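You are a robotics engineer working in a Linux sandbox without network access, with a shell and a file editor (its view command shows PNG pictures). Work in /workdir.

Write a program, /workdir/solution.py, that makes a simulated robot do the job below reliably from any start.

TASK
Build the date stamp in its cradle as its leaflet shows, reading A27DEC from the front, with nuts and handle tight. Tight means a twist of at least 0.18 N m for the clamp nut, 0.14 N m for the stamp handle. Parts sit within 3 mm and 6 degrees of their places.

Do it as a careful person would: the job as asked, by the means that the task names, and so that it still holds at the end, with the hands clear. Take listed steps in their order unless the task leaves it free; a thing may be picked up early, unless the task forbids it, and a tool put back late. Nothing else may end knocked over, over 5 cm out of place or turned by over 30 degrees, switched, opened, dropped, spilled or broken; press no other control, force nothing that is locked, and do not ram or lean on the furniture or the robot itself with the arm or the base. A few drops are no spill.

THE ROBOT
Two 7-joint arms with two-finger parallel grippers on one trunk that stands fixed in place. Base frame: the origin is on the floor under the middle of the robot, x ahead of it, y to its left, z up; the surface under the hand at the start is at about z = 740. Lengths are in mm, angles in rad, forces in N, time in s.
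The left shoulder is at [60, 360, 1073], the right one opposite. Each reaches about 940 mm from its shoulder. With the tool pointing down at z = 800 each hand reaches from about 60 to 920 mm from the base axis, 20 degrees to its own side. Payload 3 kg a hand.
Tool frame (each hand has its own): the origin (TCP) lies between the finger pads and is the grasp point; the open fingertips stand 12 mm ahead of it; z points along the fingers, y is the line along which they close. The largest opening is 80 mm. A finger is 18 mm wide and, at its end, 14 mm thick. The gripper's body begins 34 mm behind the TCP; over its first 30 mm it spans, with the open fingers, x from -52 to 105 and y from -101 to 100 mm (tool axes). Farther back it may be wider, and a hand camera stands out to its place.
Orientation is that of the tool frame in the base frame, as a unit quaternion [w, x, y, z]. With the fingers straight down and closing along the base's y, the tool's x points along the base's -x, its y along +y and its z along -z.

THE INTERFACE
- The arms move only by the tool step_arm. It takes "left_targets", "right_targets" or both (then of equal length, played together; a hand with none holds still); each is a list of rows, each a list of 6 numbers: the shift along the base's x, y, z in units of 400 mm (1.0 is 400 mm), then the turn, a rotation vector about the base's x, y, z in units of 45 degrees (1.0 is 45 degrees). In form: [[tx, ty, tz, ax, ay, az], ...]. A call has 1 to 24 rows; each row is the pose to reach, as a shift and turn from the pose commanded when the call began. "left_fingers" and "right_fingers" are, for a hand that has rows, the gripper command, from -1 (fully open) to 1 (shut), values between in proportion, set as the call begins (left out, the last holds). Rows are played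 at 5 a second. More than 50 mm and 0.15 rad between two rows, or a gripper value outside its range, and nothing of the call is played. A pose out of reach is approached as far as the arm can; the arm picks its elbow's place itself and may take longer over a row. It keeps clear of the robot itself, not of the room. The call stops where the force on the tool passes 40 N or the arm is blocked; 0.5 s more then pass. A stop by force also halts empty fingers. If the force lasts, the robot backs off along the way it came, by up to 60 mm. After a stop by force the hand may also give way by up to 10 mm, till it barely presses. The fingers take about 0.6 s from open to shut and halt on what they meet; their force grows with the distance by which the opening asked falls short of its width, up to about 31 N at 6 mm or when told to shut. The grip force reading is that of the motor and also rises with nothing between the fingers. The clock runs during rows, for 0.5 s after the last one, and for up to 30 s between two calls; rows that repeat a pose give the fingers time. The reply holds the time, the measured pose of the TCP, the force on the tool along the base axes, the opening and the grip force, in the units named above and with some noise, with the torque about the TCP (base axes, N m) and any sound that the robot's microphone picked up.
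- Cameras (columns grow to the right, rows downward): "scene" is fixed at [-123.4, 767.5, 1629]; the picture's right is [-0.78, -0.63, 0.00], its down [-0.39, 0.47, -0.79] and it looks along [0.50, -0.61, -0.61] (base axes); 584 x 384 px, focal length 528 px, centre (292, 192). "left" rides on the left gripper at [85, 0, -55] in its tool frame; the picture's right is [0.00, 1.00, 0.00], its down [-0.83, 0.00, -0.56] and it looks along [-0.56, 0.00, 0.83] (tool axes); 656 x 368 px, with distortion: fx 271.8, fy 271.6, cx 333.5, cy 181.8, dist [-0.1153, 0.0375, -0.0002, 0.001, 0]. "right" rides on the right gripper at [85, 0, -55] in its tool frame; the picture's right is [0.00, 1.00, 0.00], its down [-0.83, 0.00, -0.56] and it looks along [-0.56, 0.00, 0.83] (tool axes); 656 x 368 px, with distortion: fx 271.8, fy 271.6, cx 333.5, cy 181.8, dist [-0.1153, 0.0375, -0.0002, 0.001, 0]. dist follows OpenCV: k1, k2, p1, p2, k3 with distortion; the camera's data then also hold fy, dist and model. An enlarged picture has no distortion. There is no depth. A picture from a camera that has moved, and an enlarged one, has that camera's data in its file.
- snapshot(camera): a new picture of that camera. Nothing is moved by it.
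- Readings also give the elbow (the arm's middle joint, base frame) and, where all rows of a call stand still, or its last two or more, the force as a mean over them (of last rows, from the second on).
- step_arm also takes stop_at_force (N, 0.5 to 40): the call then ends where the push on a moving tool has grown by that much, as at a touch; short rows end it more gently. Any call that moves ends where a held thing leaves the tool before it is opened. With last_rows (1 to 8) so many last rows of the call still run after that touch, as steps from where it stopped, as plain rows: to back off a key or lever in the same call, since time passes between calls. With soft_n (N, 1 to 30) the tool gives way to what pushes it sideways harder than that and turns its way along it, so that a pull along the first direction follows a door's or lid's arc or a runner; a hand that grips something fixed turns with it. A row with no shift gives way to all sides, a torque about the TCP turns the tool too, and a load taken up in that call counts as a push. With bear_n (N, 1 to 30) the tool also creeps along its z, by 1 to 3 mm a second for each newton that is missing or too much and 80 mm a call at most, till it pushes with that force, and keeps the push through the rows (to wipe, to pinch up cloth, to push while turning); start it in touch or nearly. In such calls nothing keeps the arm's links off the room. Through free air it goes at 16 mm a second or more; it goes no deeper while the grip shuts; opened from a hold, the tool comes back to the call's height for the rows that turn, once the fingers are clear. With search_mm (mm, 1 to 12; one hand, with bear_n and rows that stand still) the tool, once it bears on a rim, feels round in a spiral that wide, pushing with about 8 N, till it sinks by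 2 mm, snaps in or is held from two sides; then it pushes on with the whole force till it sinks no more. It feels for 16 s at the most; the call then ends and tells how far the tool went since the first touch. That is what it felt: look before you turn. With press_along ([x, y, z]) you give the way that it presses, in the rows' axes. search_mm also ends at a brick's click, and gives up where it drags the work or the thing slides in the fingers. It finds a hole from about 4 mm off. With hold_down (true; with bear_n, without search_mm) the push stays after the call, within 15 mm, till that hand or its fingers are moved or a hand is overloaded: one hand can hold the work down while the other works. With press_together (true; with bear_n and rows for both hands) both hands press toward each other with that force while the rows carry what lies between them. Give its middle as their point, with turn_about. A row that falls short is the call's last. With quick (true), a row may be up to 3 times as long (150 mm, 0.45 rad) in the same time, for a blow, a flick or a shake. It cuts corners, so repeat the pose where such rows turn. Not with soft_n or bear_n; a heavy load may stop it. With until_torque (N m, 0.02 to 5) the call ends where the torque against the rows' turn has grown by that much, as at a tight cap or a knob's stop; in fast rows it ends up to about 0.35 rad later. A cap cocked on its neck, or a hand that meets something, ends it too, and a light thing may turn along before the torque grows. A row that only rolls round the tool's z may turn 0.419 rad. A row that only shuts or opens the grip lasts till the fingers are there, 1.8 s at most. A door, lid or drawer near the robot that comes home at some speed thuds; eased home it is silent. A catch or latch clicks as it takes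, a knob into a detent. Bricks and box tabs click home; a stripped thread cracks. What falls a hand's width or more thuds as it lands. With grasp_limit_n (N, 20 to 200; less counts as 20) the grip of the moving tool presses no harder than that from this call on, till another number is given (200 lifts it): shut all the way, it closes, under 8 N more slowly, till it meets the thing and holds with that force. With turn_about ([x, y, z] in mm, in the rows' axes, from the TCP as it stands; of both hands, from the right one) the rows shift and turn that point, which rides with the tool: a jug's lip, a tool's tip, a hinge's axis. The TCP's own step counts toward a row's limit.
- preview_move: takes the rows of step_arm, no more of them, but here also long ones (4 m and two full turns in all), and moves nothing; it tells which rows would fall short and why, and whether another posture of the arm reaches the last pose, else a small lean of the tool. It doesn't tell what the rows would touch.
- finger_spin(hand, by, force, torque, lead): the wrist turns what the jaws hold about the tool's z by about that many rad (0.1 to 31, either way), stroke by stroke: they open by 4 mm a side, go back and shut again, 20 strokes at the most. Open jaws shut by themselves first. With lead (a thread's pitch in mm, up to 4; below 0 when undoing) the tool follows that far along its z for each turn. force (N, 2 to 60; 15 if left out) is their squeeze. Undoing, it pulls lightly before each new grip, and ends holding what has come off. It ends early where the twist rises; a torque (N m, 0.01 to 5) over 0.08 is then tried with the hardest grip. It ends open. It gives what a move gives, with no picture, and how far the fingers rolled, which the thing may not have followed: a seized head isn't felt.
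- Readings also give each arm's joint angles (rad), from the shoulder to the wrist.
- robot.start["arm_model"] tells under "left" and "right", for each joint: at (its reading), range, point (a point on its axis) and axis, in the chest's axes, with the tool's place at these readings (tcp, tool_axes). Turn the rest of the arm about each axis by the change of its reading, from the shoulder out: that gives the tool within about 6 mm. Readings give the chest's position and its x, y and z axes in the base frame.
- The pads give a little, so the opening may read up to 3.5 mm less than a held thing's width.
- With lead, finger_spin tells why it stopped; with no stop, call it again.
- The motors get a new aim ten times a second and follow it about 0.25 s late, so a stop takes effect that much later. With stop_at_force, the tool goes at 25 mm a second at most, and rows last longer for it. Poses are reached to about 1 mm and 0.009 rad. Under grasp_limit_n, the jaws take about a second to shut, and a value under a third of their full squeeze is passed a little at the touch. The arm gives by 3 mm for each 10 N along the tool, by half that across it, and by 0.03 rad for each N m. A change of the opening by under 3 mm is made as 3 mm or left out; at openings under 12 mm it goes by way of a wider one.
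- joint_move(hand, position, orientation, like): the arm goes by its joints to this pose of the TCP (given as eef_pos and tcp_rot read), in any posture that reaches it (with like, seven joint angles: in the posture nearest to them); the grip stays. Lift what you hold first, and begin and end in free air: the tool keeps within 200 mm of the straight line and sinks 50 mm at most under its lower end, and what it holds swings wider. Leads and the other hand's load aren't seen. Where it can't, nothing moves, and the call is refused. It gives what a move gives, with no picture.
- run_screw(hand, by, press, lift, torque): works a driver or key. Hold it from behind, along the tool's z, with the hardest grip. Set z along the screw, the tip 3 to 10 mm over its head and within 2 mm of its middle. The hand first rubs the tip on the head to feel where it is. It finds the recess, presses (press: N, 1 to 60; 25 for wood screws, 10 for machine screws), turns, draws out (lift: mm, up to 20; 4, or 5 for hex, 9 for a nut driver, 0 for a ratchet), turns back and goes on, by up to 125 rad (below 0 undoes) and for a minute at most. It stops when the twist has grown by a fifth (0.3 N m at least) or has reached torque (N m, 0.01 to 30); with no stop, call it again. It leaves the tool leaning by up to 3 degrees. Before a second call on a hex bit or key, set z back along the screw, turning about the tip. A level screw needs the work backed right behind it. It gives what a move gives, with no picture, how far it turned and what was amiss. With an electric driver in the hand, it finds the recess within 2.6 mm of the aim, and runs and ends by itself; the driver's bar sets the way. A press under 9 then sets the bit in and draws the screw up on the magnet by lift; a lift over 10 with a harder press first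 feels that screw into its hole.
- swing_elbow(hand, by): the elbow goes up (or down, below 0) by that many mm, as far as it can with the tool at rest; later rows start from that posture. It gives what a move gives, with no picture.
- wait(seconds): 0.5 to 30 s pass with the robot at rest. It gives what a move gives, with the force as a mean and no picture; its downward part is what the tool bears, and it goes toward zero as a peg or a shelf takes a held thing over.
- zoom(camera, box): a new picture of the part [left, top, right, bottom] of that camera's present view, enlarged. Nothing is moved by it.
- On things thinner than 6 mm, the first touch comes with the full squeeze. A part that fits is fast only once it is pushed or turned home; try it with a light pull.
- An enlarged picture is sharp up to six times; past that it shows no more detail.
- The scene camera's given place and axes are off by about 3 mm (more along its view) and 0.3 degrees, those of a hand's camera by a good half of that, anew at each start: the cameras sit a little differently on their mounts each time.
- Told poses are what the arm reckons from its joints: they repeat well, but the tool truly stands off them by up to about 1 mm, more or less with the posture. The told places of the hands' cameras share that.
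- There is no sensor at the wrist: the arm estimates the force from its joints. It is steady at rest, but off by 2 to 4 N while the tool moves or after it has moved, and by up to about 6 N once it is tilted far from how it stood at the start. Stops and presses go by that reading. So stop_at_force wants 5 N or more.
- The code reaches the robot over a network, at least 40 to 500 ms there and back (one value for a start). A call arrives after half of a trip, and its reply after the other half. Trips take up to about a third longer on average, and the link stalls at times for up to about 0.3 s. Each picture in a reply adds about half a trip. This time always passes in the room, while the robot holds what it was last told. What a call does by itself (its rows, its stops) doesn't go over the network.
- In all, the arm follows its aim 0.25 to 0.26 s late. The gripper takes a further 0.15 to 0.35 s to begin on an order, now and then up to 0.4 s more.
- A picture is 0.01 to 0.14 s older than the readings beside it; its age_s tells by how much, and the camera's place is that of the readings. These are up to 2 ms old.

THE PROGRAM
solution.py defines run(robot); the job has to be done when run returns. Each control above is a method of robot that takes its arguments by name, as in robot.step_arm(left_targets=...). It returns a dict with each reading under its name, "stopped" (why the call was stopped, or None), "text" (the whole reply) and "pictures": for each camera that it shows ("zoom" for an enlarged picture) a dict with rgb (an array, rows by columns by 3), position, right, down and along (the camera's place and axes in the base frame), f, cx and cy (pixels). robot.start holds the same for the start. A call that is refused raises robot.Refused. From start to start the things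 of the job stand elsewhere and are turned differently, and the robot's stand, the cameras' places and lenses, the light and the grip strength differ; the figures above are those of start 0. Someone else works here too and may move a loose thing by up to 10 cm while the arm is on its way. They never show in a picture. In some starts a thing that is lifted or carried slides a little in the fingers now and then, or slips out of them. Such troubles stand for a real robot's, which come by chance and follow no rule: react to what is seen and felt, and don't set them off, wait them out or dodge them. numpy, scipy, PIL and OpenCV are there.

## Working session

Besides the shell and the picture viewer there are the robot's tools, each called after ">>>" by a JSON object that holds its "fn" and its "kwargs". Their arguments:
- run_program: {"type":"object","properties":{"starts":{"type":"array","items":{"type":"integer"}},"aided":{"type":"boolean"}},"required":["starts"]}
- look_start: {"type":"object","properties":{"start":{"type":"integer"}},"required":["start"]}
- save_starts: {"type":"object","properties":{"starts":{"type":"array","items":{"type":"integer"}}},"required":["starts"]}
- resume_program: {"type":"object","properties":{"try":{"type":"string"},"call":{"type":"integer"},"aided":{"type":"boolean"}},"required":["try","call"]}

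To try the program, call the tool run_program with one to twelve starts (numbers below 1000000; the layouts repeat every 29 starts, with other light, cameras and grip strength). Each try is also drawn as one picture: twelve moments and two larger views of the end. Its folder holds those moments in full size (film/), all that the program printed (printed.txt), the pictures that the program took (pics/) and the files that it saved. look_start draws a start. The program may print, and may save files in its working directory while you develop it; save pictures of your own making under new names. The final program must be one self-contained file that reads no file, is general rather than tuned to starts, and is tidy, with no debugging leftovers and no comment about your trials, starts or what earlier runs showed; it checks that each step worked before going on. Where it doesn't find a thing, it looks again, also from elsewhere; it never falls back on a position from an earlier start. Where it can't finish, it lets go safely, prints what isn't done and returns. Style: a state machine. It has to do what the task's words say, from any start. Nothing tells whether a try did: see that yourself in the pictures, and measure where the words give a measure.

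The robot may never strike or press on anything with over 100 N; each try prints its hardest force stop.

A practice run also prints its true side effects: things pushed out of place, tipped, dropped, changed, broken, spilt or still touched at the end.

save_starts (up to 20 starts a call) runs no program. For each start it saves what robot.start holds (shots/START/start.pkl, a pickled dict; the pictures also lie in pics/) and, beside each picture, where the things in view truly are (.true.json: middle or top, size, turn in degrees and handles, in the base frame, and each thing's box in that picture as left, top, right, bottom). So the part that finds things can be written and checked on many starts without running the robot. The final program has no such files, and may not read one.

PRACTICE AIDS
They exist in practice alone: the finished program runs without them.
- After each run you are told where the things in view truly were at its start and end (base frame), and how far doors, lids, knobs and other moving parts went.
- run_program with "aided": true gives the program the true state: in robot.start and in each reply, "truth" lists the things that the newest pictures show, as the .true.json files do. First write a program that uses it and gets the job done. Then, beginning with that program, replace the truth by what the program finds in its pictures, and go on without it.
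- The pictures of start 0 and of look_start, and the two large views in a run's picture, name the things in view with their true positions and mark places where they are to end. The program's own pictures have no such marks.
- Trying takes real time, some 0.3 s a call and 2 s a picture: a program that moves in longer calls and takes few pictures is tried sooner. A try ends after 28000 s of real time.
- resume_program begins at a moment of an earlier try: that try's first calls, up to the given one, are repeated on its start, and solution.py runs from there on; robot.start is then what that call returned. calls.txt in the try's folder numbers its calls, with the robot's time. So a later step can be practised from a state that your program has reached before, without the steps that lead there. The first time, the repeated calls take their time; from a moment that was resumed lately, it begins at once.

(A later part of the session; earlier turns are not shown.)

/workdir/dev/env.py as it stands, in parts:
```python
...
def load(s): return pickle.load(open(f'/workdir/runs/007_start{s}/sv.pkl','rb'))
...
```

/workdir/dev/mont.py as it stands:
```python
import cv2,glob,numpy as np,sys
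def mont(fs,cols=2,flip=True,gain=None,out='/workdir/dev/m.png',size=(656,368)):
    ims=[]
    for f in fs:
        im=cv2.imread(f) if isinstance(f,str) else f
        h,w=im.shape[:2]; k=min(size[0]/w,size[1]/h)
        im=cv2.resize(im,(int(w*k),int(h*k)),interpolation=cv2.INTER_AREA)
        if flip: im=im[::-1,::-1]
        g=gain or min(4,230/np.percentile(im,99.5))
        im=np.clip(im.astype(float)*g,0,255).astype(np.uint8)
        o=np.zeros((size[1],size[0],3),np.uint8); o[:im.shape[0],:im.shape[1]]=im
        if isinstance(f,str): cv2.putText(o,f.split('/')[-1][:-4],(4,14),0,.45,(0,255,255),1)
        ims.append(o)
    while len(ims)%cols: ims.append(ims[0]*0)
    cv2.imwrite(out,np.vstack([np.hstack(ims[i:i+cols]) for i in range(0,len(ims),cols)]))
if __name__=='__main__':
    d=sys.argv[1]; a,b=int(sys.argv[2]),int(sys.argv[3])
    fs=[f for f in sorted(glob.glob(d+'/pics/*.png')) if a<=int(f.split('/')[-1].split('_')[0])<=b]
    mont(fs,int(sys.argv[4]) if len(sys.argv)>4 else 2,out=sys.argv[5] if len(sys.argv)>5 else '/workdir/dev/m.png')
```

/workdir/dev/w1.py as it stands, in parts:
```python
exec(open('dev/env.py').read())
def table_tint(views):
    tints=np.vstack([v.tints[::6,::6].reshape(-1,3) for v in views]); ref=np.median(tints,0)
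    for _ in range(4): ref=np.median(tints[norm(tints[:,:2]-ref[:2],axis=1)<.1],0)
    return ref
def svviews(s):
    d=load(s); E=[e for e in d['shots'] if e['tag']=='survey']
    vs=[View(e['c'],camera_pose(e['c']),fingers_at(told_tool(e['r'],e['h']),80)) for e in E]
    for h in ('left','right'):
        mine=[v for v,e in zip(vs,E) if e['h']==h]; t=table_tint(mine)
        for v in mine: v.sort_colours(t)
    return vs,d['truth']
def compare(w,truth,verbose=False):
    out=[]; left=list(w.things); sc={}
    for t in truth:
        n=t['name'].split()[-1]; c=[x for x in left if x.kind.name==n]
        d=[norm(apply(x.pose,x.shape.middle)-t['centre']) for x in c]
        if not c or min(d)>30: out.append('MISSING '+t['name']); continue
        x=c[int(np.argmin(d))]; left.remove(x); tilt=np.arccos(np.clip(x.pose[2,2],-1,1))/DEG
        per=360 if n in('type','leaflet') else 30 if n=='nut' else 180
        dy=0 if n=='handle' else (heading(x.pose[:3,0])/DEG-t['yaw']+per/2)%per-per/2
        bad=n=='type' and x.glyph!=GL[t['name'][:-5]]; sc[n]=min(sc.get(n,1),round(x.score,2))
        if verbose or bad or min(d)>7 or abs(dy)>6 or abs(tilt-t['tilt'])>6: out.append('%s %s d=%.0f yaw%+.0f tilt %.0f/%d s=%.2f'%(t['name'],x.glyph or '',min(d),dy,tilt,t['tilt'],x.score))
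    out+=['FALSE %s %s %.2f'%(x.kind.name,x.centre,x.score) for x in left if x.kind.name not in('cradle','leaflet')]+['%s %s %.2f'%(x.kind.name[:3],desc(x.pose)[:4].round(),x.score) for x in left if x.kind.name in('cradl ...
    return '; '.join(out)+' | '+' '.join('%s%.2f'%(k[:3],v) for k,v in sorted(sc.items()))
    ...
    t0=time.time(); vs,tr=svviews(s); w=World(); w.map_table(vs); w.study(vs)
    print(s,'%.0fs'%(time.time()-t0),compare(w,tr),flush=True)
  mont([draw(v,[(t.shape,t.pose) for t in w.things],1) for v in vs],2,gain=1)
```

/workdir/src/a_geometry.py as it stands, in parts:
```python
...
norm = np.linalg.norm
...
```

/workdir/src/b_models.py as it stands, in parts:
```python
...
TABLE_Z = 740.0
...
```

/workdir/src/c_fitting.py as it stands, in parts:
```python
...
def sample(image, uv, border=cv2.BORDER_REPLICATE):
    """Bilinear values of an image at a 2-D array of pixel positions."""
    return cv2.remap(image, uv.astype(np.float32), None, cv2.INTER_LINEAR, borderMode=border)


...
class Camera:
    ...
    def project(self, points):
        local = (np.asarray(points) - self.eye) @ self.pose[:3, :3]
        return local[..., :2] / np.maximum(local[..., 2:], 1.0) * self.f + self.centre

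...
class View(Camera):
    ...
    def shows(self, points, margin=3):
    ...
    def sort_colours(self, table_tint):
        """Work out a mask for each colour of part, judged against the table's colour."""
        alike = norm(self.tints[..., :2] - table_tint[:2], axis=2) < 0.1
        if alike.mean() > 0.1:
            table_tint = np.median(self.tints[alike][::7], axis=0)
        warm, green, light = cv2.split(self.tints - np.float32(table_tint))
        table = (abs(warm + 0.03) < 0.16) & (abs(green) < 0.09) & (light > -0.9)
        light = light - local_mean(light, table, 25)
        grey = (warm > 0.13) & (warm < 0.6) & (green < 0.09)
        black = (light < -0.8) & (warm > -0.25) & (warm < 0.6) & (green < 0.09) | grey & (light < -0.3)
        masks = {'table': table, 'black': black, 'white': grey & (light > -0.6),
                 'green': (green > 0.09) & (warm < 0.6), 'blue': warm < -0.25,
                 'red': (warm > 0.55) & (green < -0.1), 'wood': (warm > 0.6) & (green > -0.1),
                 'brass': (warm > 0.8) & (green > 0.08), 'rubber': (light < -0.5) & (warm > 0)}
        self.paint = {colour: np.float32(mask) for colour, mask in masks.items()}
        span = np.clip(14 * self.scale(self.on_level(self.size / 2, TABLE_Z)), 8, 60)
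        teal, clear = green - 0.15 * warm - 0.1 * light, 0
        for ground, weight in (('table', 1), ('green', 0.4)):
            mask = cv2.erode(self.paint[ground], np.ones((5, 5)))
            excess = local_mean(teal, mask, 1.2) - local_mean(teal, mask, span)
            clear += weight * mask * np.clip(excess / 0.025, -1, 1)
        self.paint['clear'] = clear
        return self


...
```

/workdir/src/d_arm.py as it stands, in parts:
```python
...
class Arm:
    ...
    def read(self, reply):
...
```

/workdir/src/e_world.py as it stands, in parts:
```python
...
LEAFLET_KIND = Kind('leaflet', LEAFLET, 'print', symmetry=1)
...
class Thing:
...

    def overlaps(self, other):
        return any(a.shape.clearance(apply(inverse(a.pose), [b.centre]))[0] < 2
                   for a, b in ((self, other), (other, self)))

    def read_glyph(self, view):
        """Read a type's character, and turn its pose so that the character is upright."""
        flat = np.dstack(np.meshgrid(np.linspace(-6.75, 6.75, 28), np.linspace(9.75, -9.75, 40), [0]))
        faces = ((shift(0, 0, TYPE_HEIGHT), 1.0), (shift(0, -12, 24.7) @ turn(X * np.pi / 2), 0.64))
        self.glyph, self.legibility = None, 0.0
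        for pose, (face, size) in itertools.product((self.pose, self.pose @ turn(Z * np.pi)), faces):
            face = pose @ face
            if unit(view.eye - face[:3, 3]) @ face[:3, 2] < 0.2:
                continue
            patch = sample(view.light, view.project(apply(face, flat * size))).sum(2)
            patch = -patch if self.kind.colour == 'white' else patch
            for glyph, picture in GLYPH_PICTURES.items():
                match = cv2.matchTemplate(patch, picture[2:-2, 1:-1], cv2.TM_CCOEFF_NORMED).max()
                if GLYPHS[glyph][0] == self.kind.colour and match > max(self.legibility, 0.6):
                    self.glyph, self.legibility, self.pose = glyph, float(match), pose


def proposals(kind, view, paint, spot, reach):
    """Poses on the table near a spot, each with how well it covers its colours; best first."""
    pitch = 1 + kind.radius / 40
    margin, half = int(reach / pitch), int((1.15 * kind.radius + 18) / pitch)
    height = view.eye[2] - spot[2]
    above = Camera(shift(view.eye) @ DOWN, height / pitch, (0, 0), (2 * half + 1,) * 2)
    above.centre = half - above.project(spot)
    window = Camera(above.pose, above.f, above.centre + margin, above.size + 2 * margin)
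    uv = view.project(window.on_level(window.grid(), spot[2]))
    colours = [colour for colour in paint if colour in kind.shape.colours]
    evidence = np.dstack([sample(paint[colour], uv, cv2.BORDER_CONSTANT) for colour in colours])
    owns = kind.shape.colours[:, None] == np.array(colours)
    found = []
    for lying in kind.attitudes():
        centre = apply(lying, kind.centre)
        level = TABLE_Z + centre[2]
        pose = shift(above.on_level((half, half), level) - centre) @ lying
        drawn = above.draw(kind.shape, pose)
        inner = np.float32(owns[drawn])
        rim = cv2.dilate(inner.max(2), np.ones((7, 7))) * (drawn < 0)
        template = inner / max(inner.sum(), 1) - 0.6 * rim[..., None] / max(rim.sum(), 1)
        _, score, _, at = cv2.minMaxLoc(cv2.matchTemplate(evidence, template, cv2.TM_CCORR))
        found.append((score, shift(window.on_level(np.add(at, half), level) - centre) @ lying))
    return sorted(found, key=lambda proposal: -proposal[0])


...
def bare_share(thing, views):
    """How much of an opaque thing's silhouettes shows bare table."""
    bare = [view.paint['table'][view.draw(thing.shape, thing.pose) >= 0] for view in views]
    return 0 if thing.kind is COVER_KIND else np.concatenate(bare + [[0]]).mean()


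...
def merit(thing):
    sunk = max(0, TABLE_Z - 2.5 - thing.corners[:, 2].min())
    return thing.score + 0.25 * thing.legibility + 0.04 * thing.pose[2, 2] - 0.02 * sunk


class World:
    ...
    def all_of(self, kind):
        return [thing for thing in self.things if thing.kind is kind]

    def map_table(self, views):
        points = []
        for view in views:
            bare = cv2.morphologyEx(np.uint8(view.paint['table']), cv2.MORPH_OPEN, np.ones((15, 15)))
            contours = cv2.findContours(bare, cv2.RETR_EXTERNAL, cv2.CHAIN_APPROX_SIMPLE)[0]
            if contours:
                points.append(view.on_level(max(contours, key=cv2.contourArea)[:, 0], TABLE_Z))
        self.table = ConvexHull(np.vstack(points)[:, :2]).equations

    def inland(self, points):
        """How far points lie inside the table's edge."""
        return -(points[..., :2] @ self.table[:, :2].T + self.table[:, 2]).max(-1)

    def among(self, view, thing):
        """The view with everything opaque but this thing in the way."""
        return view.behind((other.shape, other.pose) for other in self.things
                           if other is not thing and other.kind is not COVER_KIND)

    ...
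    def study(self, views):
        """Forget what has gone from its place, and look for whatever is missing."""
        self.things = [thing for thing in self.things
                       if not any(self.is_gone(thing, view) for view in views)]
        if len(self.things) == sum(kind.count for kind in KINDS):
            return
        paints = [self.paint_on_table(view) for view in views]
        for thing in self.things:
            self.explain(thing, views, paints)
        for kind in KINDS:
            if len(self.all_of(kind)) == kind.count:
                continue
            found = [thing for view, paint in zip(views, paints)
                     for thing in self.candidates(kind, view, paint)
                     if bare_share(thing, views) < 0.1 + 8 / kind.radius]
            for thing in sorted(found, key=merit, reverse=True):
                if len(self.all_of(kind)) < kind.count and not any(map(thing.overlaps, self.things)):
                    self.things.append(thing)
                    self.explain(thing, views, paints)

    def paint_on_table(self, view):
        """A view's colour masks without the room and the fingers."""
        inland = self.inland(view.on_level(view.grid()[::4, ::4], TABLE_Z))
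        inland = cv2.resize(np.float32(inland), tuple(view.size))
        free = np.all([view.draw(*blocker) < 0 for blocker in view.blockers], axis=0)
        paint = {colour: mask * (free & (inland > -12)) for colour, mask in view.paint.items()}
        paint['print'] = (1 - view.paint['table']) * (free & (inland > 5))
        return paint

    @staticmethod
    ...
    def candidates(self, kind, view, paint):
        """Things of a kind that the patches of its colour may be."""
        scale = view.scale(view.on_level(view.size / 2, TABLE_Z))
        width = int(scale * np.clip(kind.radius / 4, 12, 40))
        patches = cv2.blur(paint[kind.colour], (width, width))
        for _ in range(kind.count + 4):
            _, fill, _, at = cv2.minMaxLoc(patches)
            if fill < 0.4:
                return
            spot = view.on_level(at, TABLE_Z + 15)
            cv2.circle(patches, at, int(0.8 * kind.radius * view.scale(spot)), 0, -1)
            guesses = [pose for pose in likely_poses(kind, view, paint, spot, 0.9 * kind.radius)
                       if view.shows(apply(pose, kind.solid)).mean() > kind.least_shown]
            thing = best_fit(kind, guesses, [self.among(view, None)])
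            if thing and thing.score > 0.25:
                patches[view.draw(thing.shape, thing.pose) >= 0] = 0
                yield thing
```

```bash
cd /workdir && python3 - <<'E'
s=open('src/e_world.py').read()
a=s.index('    def map_table'); b=s.index('    def among')
s=s[:a]+'''    def map_table(self, views):
        """Find the table's edges from where its colour shows."""
        xs, ys = np.arange(200, 1200, 4), np.arange(-800, 800, 4)
        cells = np.dstack(np.meshgrid(xs, ys, [TABLE_Z]))
        bare = np.max([sample(view.paint['table'], view.project(cells), cv2.BORDER_CONSTANT)
                       for view in views], axis=0)
        spans = [line[filled > 0.35 * filled.max()] for line, filled in
                 ((xs, bare.sum(0)), (ys, bare.sum(1)))]
        self.table = np.transpose([(span[0], span[-1]) for span in spans])

    def inland(self, points):
        """How far points lie inside the table's edge."""
        return np.minimum(points[..., :2] - self.table[0], self.table[1] - points[..., :2]).min(-1)

'''+s[b:]
a=s.index('    def overlaps'); b=s.index('    def read_glyph')
s=s[:a]+s[b:]
s=s.replace('''                if len(self.all_of(kind)) < kind.count and not any(map(thing.overlaps, self.things)):''','''                known = self.all_of(kind)
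                if len(known) < kind.count and all(norm(thing.centre - k.centre) > 15 for k in known):''')
s=s.replace('''        paint = {colour: mask * (free & (inland > -12)) for colour, mask in view.paint.items()}
        paint['print'] = (1 - view.paint['table']) * (free & (inland > 5))
        return paint
''','''        return {colour: mask * (free & (inland > 2)) for colour, mask in view.paint.items()}
''').replace("0.04 * thing.pose","0.08 * thing.pose").replace("if thing and thing.score > 0.25:","if thing and thing.score > 0.3:")
open('src/e_world.py','w').write(s)
s=open('src/c_fitting.py').read()
s=s.replace("masks = {'table': table, ","masks = {'table': table, 'print': ~table, ")
open('src/c_fitting.py','w').write(s)
s=open('dev/w1.py').read()
s=s.replace("compare(w,tr),flush","w.table.ravel(),compare(w,tr),flush").replace("dy=0 if n=='handle'","dy=0 if n in('handle','nut')").replace("min(d)>7","min(d)>9")
open('dev/w1.py','w').write(s)
E
export OMP_NUM_THREADS=1; (python3 dev/w1.py 1 3 5 16 17 18 > /tmp/a & python3 dev/w1.py 7 8 10 21 22 26 >/tmp/b; wait; cat /tmp/a /tmp/b)
```

```text
1 60s [ 496 -584  980  540] MISSING type frame; clear cover  d=6 yaw-0 tilt 20/0 s=0.70; FALSE frame [ 925.91 -105.97  759.83] 0.41; cra [737. -24. 740.  90.] 0.69 | cov0.70 han0.76 hol0.82 nut0.77 res0.70 typ0.74
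3 39s [ 448 -588  980  544] lea [865. -96. 741. -88.] 0.93; cra [686. -26. 738.  90.] 0.59 | cov0.72 fra0.78 han0.69 hol0.62 nut0.74 res0.76 typ0.63
5 53s [ 496 -544  980  592] MISSING type frame; FALSE frame [914.47 -73.35 761.96] 0.37; cra [734.  23. 742.  90.] 0.70 | cov0.66 han0.77 hol0.87 nut0.76 res0.83 typ0.64
16 42s [ 496 -588  980  536] lea [880.  24. 741. -97.] 0.91; cra [737. -24. 738.  90.] 0.64 | cov0.68 fra0.73 han0.73 hol0.77 nut0.65 res0.73 typ0.70
17 40s [ 344 -592  976  540] MISSING type frame; letter c type C d=1 yaw+6 tilt 0/0 s=0.67; clear cover  d=2 yaw+0 tilt 2/16 s=0.67; cra [584. -27. 739.  90.] 0.68 | cov0.67 han0.72 hol0.78 lea0.88 nut0.72 res0.78 typ0.63
18 38s [ 392 -640  976  492] MISSING figure seven type; FALSE type [502.97 143.46 756.53] 0.71; cra [636. -75. 740.  90.] 0.73 | cov0.64 fra0.77 han0.81 hol0.86 lea0.89 nut0.80 res0.82 typ0.69
7 80s [ 332 -636  976  732] MISSING type frame; MISSING figure two type; MISSING figure seven type; MISSING letter c type; clear cover  d=3 yaw+0 tilt 12/28 s=0.66; MISSING figure three type; MISSING figure four type; MISSING letter holder; MISSING figure holder; MISSING date stamp leaflet; FALSE frame [603.21 187.53 759.59] 0.57; FALSE type [ 596.95 -228.6   756.38] 0.73; FALSE type [ 574.56 -229.24  756.59] 0.72; FALSE type [675.31  97.58 756.34] 0.68; FALSE type [571.21 -88.47 756.59] 0.63; FALSE type [455.82 470.41 756.57] 0.58; lea [ 442. -333.  740.   90.] 0.67; cra [684. -76. 743.  90.] 0.70 | cov0.66 han0.72 nut0.67 res0.74 typ0.65
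8 42s [ 492 -540  976  588] MISSING type frame; clear cover  d=9 yaw+0 tilt 2/0 s=0.65; clamp nut  d=5 yaw+0 tilt 90/0 s=0.54; FALSE frame [934.43 131.96 759.38] 0.31; cra [735.  25. 739.  90.] 0.63 | cov0.65 han0.72 hol0.83 nut0.54 res0.76 typ0.66
10 42s [ 396 -636  980  492] clamp nut  d=5 yaw+0 tilt 90/0 s=0.64; clamp nut  d=5 yaw+0 tilt 90/0 s=0.45; cra [636. -74. 742.  90.] 0.60 | cov0.63 fra0.65 han0.65 hol0.84 lea0.86 nut0.45 res0.77 typ0.61
21 46s [ 496 -588  980  544] MISSING clamp nut; FALSE nut [947.97 -72.47 753.55] 0.61; cra [734. -24. 743.  90.] 0.70 | cov0.67 fra0.77 han0.68 hol0.83 nut0.86 res0.79 typ0.70
22 36s [ 344 -588  976  540] clear cover  d=4 yaw+0 tilt 2/24 s=0.69; cra [584. -24. 742.  90.] 0.69 | cov0.69 fra0.76 han0.79 hol0.74 lea0.90 nut0.71 res0.80 typ0.66
26 53s [ 444 -592  980  540] MISSING type frame; MISSING figure seven type; clear cover  d=4 yaw+0 tilt 7/21 s=0.63; date stamp leaflet  d=21 yaw+0 tilt 0/0 s=0.79; FALSE type [ 509.7  -202.75  756.64] 0.73; cra [681. -24. 742.  90.] 0.70 | cov0.63 han0.84 hol0.75 lea0.79 nut0.81 res0.81 typ0.72
```

```bash
cd /workdir && python3 - <<'E'
s=open('src/e_world.py').read()
s=s.replace("if bare_share(thing, views) < 0.1 + 8 / kind.radius]","if bare_share(thing, views) < (0.12 if kind is LEAFLET_KIND else 0.6)]")
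s=s.replace('''def proposals(''','''def table_tint(views):
    """The table's colour in one camera's views: the commonest among the bluer ones."""
    tints = np.vstack([view.tints[::6, ::6].reshape(-1, 3) for view in views])
    tint = np.median(tints[tints[:, 0] < np.percentile(tints[:, 0], 35)], axis=0)
    for _ in range(3):
        tint = np.median(tints[norm(tints[:, :2] - tint[:2], axis=1) < 0.1], axis=0)
    return tint


def proposals(''')
open('src/e_world.py','w').write(s)
s=open('dev/w1.py').read()
s=s[:s.index('def table_tint')]+s[s.index('def svviews'):]
open('dev/w1.py','w').write(s)
E
export OMP_NUM_THREADS=1; (python3 dev/w1.py 17 18 > /tmp/a & python3 dev/w1.py 7 26 >/tmp/b; wait; cat /tmp/a /tmp/b); python3 - <<'E'
exec(open('/workdir/dev/env.py').read())
d=load(18); print([(t['name'],t['centre'],t['tilt']) for t in d['truth'] if 'figure' in t['name']])
mont([e['c']['rgb'][...,::-1] for e in d['shots'] if 'seven' in e['tag']]+[[e for e in d['shots'] if e['tag']=='survey'][3]['c']['rgb'][...,::-1]],2)
E
```

```text
17 44s [ 344 -592  976  540] letter c type C d=1 yaw+6 tilt 0/0 s=0.67; clear cover  d=2 yaw+0 tilt 2/16 s=0.67; cra [584. -27. 739.  90.] 0.68 | cov0.67 fra0.72 han0.72 hol0.78 lea0.88 nut0.72 res0.78 typ0.63
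18 38s [ 392 -640  976  492] MISSING figure seven type; FALSE type [502.97 143.46 756.53] 0.71; cra [636. -75. 740.  90.] 0.73 | cov0.64 fra0.77 han0.81 hol0.86 lea0.89 nut0.80 res0.82 typ0.69
7 38s [ 444 -636  976  492] clear cover  d=3 yaw+0 tilt 12/28 s=0.66; cra [684. -75. 743.  90.] 0.70 | cov0.66 fra0.71 han0.72 hol0.74 lea0.90 nut0.67 res0.74 typ0.65
26 39s [ 444 -592  980  540] clear cover  d=4 yaw+0 tilt 7/21 s=0.63; date stamp leaflet  d=21 yaw+0 tilt 0/0 s=0.79; cra [681. -24. 742.  90.] 0.70 | cov0.63 fra0.75 han0.84 hol0.75 lea0.79 nut0.81 res0.81 typ0.72
[('figure two type', [699.0, 141.0, 756.0], 0), ('figure seven type', [444.0, 54.0, 748.0], 90), ('figure three type', [506.0, 129.0, 762.0], 0), ('figure four type', [506.0, 89.0, 762.0], 0), ('figure holder', [506.0, 109.0, 749.0], 0)]
```

View /workdir/dev/m.png

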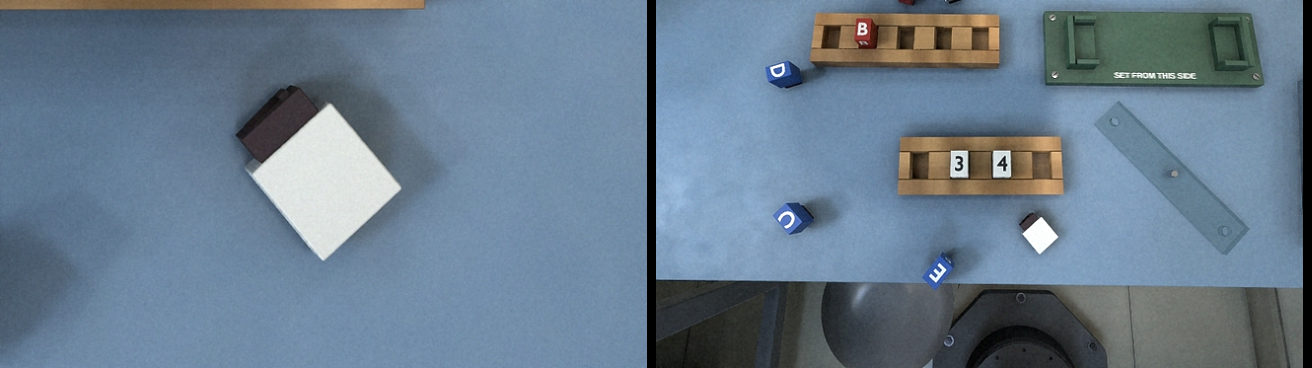

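```bash
cd /workdir && ls && ls src dev runs && wc -l src/*.py && cat src/a_geometry.py src/b_models.py
```

```text
dev
pics
runs
shots
solution.py
src
start0
dev:
build.py
c1.py
c2.py
c3.py
c4.py
cal0.pkl
collect.py
env.py
g1.py
g2.py
g3.py
g4.py
g5.py
glyphs.pkl
k1.py
k2.py
k3.py
k4.py
lib0.py
m.png
m1.py
m2.png
m3.png
mont.py
p0.py
p1.py
p1a.py
p2.py
p3.py
p4.py
p5.py
p6.py
p7.py
q1.py
q2.py
q3.py
q4.py
q5.py
r1.py
truth.py
vis0.py
w1.py

runs:
003_start0
004_start0
005_start0
006_start0
007_start1
007_start10
007_start16
007_start17
007_start18
007_start21
007_start22
007_start26
007_start3
007_start5
007_start7
007_start8
009_start0
010_start0
011_start0
012_start0
013_start0
014_start0
015_start0
016_start0
017_start0

src:
a_geometry.py
b_models.py
c_fitting.py
d_arm.py
e_world.py
  155 src/a_geometry.py
  140 src/b_models.py
  252 src/c_fitting.py
  126 src/d_arm.py
  240 src/e_world.py
  913 total
import copy
import itertools

import cv2
import numpy as np
from scipy import ndimage
from scipy.spatial import ConvexHull
from scipy.spatial.transform import Rotation

# ---------------------------------------------------------------------------
# Poses are 4 x 4 matrices; lengths are in mm and angles in rad.
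# ---------------------------------------------------------------------------

X, Y, Z = np.eye(3)
DEG = np.pi / 180
norm = np.linalg.norm


def unit(v):
    v = np.asarray(v, float)
    return v / np.maximum(norm(v, axis=-1, keepdims=True), 1e-12)


def shift(*offset):
    pose = np.eye(4)
    pose[:3, 3] = np.ravel(offset)
    return pose


def turn(rotvec):
    pose = np.eye(4)
    pose[:3, :3] = cv2.Rodrigues(np.asarray(rotvec, float))[0]
    return pose


def inverse(pose):
    out = np.eye(4)
    out[:3, :3] = pose[:3, :3].T
    out[:3, 3] = -pose[:3, 3] @ pose[:3, :3]
    return out


def apply(pose, points):
    return np.asarray(points, float) @ pose[:3, :3].T + pose[:3, 3]


def attitude(pose):
    """The pose without its shift."""
    return shift(-pose[:3, 3]) @ pose


def turn_between(a, b):
    """Rotation vector, in base axes, that takes pose a to pose b."""
    return Rotation.from_matrix(b[:3, :3] @ a[:3, :3].T).as_rotvec()


def moved(pose, step):
    """The pose shifted by step[:3] and turned about its own origin by step[3:]."""
    return shift(pose[:3, 3] + step[:3]) @ turn(step[3:]) @ attitude(pose)


def step_between(a, b):
    return np.r_[b[:3, 3] - a[:3, 3], turn_between(a, b)]


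def heading(v):
    return np.arctan2(v[1], v[0])


def wrap(angle):
    return (angle + np.pi) % (2 * np.pi) - np.pi


def box(xs, ys, zs):
    return np.array(list(itertools.product(xs, ys, zs)), float)


def ring(radius, z, sides=24, x=0.0, y=0.0):
    a = np.arange(sides) * 2 * np.pi / sides
    return np.c_[x + radius * np.cos(a), y + radius * np.sin(a), np.full(sides, float(z))]


def lathe(profile, sides=24, x=0.0, y=0.0):
    return np.vstack([ring(radius, z, sides, x, y) for radius, z in profile])


class Shape:
    """A rigid body made of coloured convex pieces, and of rims drawn on their faces."""

    def __init__(self, pieces, rims=(), spacing=1.5):
        self.pieces = pieces
        self.colours = np.array([colour for _, colour in pieces] + ['none'])
        self.corners = np.vstack([points for points, _ in pieces] + list(rims))
        self.planes, edges, first = [], [], 0
        for points, _ in pieces:
            hull = ConvexHull(points)
            faces = hull.equations
            self.planes.append(faces[np.unique(faces.round(3) + 0.0, axis=0, return_index=True)[1]])
            for i, j in zip(*np.nonzero(hull.neighbors > np.arange(len(faces))[:, None])):
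                if faces[i, :3] @ faces[hull.neighbors[i, j], :3] < 0.9995:
                    edges.append((*(first + np.delete(hull.simplices[i], j)), False))
            first += len(points)
        for rim in rims:
            edges += [(first + i, first + (i + 1) % len(rim), True) for i in range(len(rim))]
            first += len(rim)
        samples = []
        for number, (a, b, drawn) in enumerate(edges):
            count = max(1, int(norm(self.corners[a] - self.corners[b]) / spacing))
            samples += [(a, b, number, drawn, (k + 0.5) / count) for k in range(count)]
        self.samples = samples = np.array(samples)
        a, b = self.corners[samples[:, 0].astype(int)], self.corners[samples[:, 1].astype(int)]
        self.points = a + (b - a) * samples[:, 4:]
        self.tangents = unit(b - a)
        self.edge_of = samples[:, 2].astype(int)
        self.drawn = samples[:, 3] > 0
        self.middle = (self.corners.min(0) + self.corners.max(0)) / 2
        self.radius = norm(self.corners - self.middle, axis=1).max()

    def bounds(self, margin=0.0):
        return box(*zip(self.corners.min(0) - margin, self.corners.max(0) + margin))

    def cast(self, eye, rays):
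        """Distance, face normal and piece (-1 for none) where unit rays first hit."""
        distance = np.full(len(rays), 1e6)
        normal, piece = np.zeros((len(rays), 3)), np.full(len(rays), -1)
        for k, planes in enumerate(self.planes):
            slope = rays @ planes[:, :3].T
            slope[slope == 0] = 1e-12
            t = -(planes[:, :3] @ eye + planes[:, 3]) / slope
            entries = np.where(slope < 0, t, -np.inf)
            near = entries.max(1)
            hit = (near < np.where(slope > 0, t, np.inf).min(1)) & (near > 0) & (near < distance)
            distance[hit], piece[hit] = near[hit], k
            normal[hit] = planes[entries[hit].argmax(1), :3]
        return distance, normal, piece

    def visible_edges(self, eye):
        """Which edge samples show as an edge from a point in the body's frame."""
        rays = self.points - eye
        depth = norm(rays, axis=1)
        aside = 0.04 * unit(np.cross(rays, self.tangents))
        d1, n1, p1 = self.cast(eye, unit(rays + aside))
        d2, n2, p2 = self.cast(eye, unit(rays - aside))
        in_front = np.abs(np.minimum(d1, d2) - depth) < 0.9
        differs = ((self.colours[p1] != self.colours[p2]) | ((n1 * n2).sum(1) < 0.69)
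                   | (np.abs(d1 - d2) > 4))
        across = norm(np.cross(unit(rays), self.tangents), axis=1) > 0.25
        modelled = (self.colours[p1] != 'vague') & (self.colours[p2] != 'vague')
        return in_front & (differs | self.drawn) & across & modelled

    def clearance(self, points):
        """Lower bound of each point's distance from the body; negative inside."""
        return np.min([(points @ p[:, :3].T + p[:, 3]).max(1) for p in self.planes], axis=0)


# ---------------------------------------------------------------------------
# The parts. Each one's origin is the middle of its underside, with z up;
# x runs along the stamp from left to right as it is read.
# ---------------------------------------------------------------------------

TEXT = 'A27DEC'
TABLE_Z = 740.0
SLOT_PITCH = 19.5
STUD_X = 73.0
POCKET_Z = 20.0      # underside of the frame, over the underside of the cradle
TYPE_Z = -4.0        # underside of a set type, over the underside of the frame
TYPE_HEIGHT = 32.0
FRAME_HEIGHT = 16.0
FRAME_STUD_TOP = 44.0
COVER_Z = TYPE_Z + TYPE_HEIGHT
COVER_THICKNESS = 7.0
COVER_STUD_TOP = 17.0
NUT_HEIGHT = 18.0

# Colour of each type, and the strokes of the character on its top.
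GLYPHS = {
    'A': ('red', [[(-5.2, -6), (0, 6), (5.2, -6)], [(-3, -1.9), (3, -1.9)]]),
    'B': ('red', [[(-3.6, 0), (1, 0), (3.4, -1.6), (3.4, -4.2), (1, -5.6), (-3.6, -5.6),
                   (-3.6, 5.7), (0.5, 5.7), (2.3, 4.3), (2.3, 1.8), (0.5, 0)]]),
    '2': ('white', [[(-3, 4.5), (-1, 5.7), (1.2, 4.8), (2.2, 2.5), (1.2, -0.5), (-2.6, -5.6),
                     (3.4, -5.6)]]),
    '3': ('white', [[(-2.4, 5.2), (0, 5.8), (2.2, 4.3), (2, 2), (-0.5, 0), (2.3, -1.6),
                     (2.1, -4.3), (-0.3, -5.6), (-2.6, -4.8)]]),
    '4': ('white', [[(2, -5.6), (2, 5.7), (-3.4, -1.4), (3.7, -1.4)]]),
    '7': ('white', [[(-3.6, 5.8), (2.6, 5.8), (-2.3, -5.3)]]),
    'C': ('blue', [[(5, 4.8), (2, 5.8), (-1.5, 5.2), (-4.2, 2.7), (-4.9, 0), (-4.2, -2.7),
                    (-1.5, -5.2), (2, -5.8), (5, -4.8)]]),
    'D': ('blue', [[(-5, 5.7), (0, 5.7), (3.5, 4), (5, 0), (3.5, -4), (0, -5.7), (-5, -5.7),
                    (-5, 5.7)]]),
    'E': ('blue', [[(3, 5.7), (-2.9, 5.7), (-2.9, -5.7), (3, -5.7)], [(-2.9, 0), (2.8, 0)]]),
}


def cradle_shape():
    def wall(xs, ys, top_xs, top_ys):
        return np.vstack([box(xs, ys, (9, 24.5)), box(top_xs, top_ys, (30,))]), 'green'

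    pieces = [(box((-114, 114), (-41.5, 41.5), (0, 11.4)), 'green')]
    for s in (-1, 1):
        xs = (s * 64, s * 86.4)
        pieces.append((box(xs, (-20.4, 20.4), (9, POCKET_Z)), 'green'))
        pieces.append(wall((s * 86.4, s * 93.9), (-27, 27), (s * 88.4, s * 93.9), (-27, 27)))
        for t in (-1, 1):
            pieces.append(wall(xs, (t * 20.4, t * 27), xs, (t * 22.4, t * 27)))
            pieces.append((lathe([(3.5, 9), (3.5, 13.2)], 12, s * 106, t * 33), 'stud'))
    return Shape(pieces, spacing=2.0)


def frame_shape():
    def bar(xs, ys, top_xs, top_ys):
        return np.vstack([box(xs, ys, (0, 13.5)), box(top_xs, top_ys, (FRAME_HEIGHT,))]), 'white'

    pieces, inner = [], (-12.4, 12.4)
    for s in (-1, 1):
        pieces.append(bar((-86, 86), (s * 12.4, s * 20), (-86, 86), (s * 13.2, s * 20)))
        pieces.append(bar((s * 57.2, s * 86), inner, (s * 57.9, s * 86), inner))
        pieces.append((lathe([(4, 15), (4, 43), (3, FRAME_STUD_TOP)], 16, s * STUD_X), 'stud'))
    for x in np.arange(-2, 3) * SLOT_PITCH:
        pieces.append(bar((x - 1.25, x + 1.25), inner, (x - 0.65, x + 0.65), inner))
    return Shape(pieces)


def type_shape(colour):
    body = [box((x - 8, 8 - x), (y - 12, 12 - y), (7.85 + z, 32 - z))
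            for x, y, z in 0.4 * (1 - np.eye(3))]
    return Shape([(np.vstack(body), colour), (box((-7.1, 7.1), (-8.75, 8.75), (1.1, 7.85)), 'rubber'),
                  (box((-5, 5), (-6.5, 6.5), (0, 1.1)), 'vague')], spacing=0.9)


def nut_shape():
    return Shape([(lathe([(13.5, 6), (13.5, NUT_HEIGHT)], 12), 'black'),
                  (lathe([(8, 0), (8, 6)]), 'black')],
                 [ring(4.3, NUT_HEIGHT), ring(4.3, 0)], spacing=0.9)


def handle_shape():
    return Shape([(lathe([(11.25, 0), (11.25, 12)]), 'brass'),
                  (lathe([(11.25, 12), (7.5, 23)]), 'red'),
                  (lathe([(7.5, 23), (9.1, 36)]), 'red'),
                  (lathe([(9.1, 36), (16.55, 48), (16.55, 65.8), (8.3, 72.2)]), 'red')],
                 [ring(4, 0)], spacing=1.4)


def cover_shape():
    return Shape([(box((-86, 86), (-18, 18), (0, COVER_THICKNESS)), 'clear'),
                  (lathe([(3, COVER_THICKNESS), (3, 16.4), (2.4, COVER_STUD_TOP)], 16), 'stud')],
                 [ring(4.8, COVER_THICKNESS, 16, x) for x in (-STUD_X, STUD_X)])


def rest_shape():
    bars = [box((s * 45, s * 55), (-26, 26), (0, 12)) for s in (-1, 1)]
    return Shape([(points, 'wood') for points in bars + [box((-45, 45), (-5, 5), (0, 5))]])


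def leaflet_shape():
    """The leaflet on its stand, with its origin in the middle of its lower edge."""
    def wedge(*corners):
        return np.array([(x, y, z) for x in (-210, 210) for y, z in corners], float)

    return Shape([(wedge((0, 0), (28, 50), (28, 0)), 'print'),
                  (wedge((28, 0), (28, 50), (148, 265), (193, 0)), 'vague')], spacing=6)


def glyph_picture(strokes):
    """A character drawn on 14 x 20 mm, at 2 px per mm."""
    canvas = np.zeros((200, 140), np.uint8)
    lines = [np.int32(np.multiply(stroke, (10, -10)) + (70, 100)) for stroke in strokes]
    cv2.polylines(canvas, lines, False, 255, 27)
    return cv2.resize(canvas, (28, 40), interpolation=cv2.INTER_AREA).astype(np.float32)


def finger_shape():
    """A finger in tool axes, its pad's face at y = 0."""
    def tip(ys):
        return np.vstack([box((-8.62, 8.62), ys, (-6.2, 8.42)), box((-6.5, 6.5), ys, (11.02,))])

    shank = np.vstack([box((-8.62, 8.62), (8.13, 15.7), (-6.2,)),
                       box((-10.74, 10.74), (16.44, 24.15), (-22,))])
    return Shape([(tip((-0.3, 3)), 'vague'), (tip((3, 9.45)), 'black'),
                  (tip((9.45, 14.4)), 'white'), (shank, 'white'),
                  (box((-11.5, 11.5), (12, 28), (-40, -21)), 'vague')], spacing=0.6)


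CRADLE, FRAME, COVER = cradle_shape(), frame_shape(), cover_shape()
NUT, HANDLE, FINGER = nut_shape(), handle_shape(), finger_shape()
REST, LEAFLET = rest_shape(), leaflet_shape()
HOLDERS = [Shape([(box((-x, x), (-28, 28), (0, 18)), 'wood')], spacing=3) for x in (100, 80)]
TYPES = {colour: type_shape(colour) for colour in ('red', 'white', 'blue')}
GLYPH_PICTURES = {glyph: glyph_picture(strokes) for glyph, (_, strokes) in GLYPHS.items()}


def fingers_at(tool, opening):
    return [(FINGER, tool @ turn(Z * a) @ shift(0, opening / 2, 0)) for a in (0, np.pi)]
```

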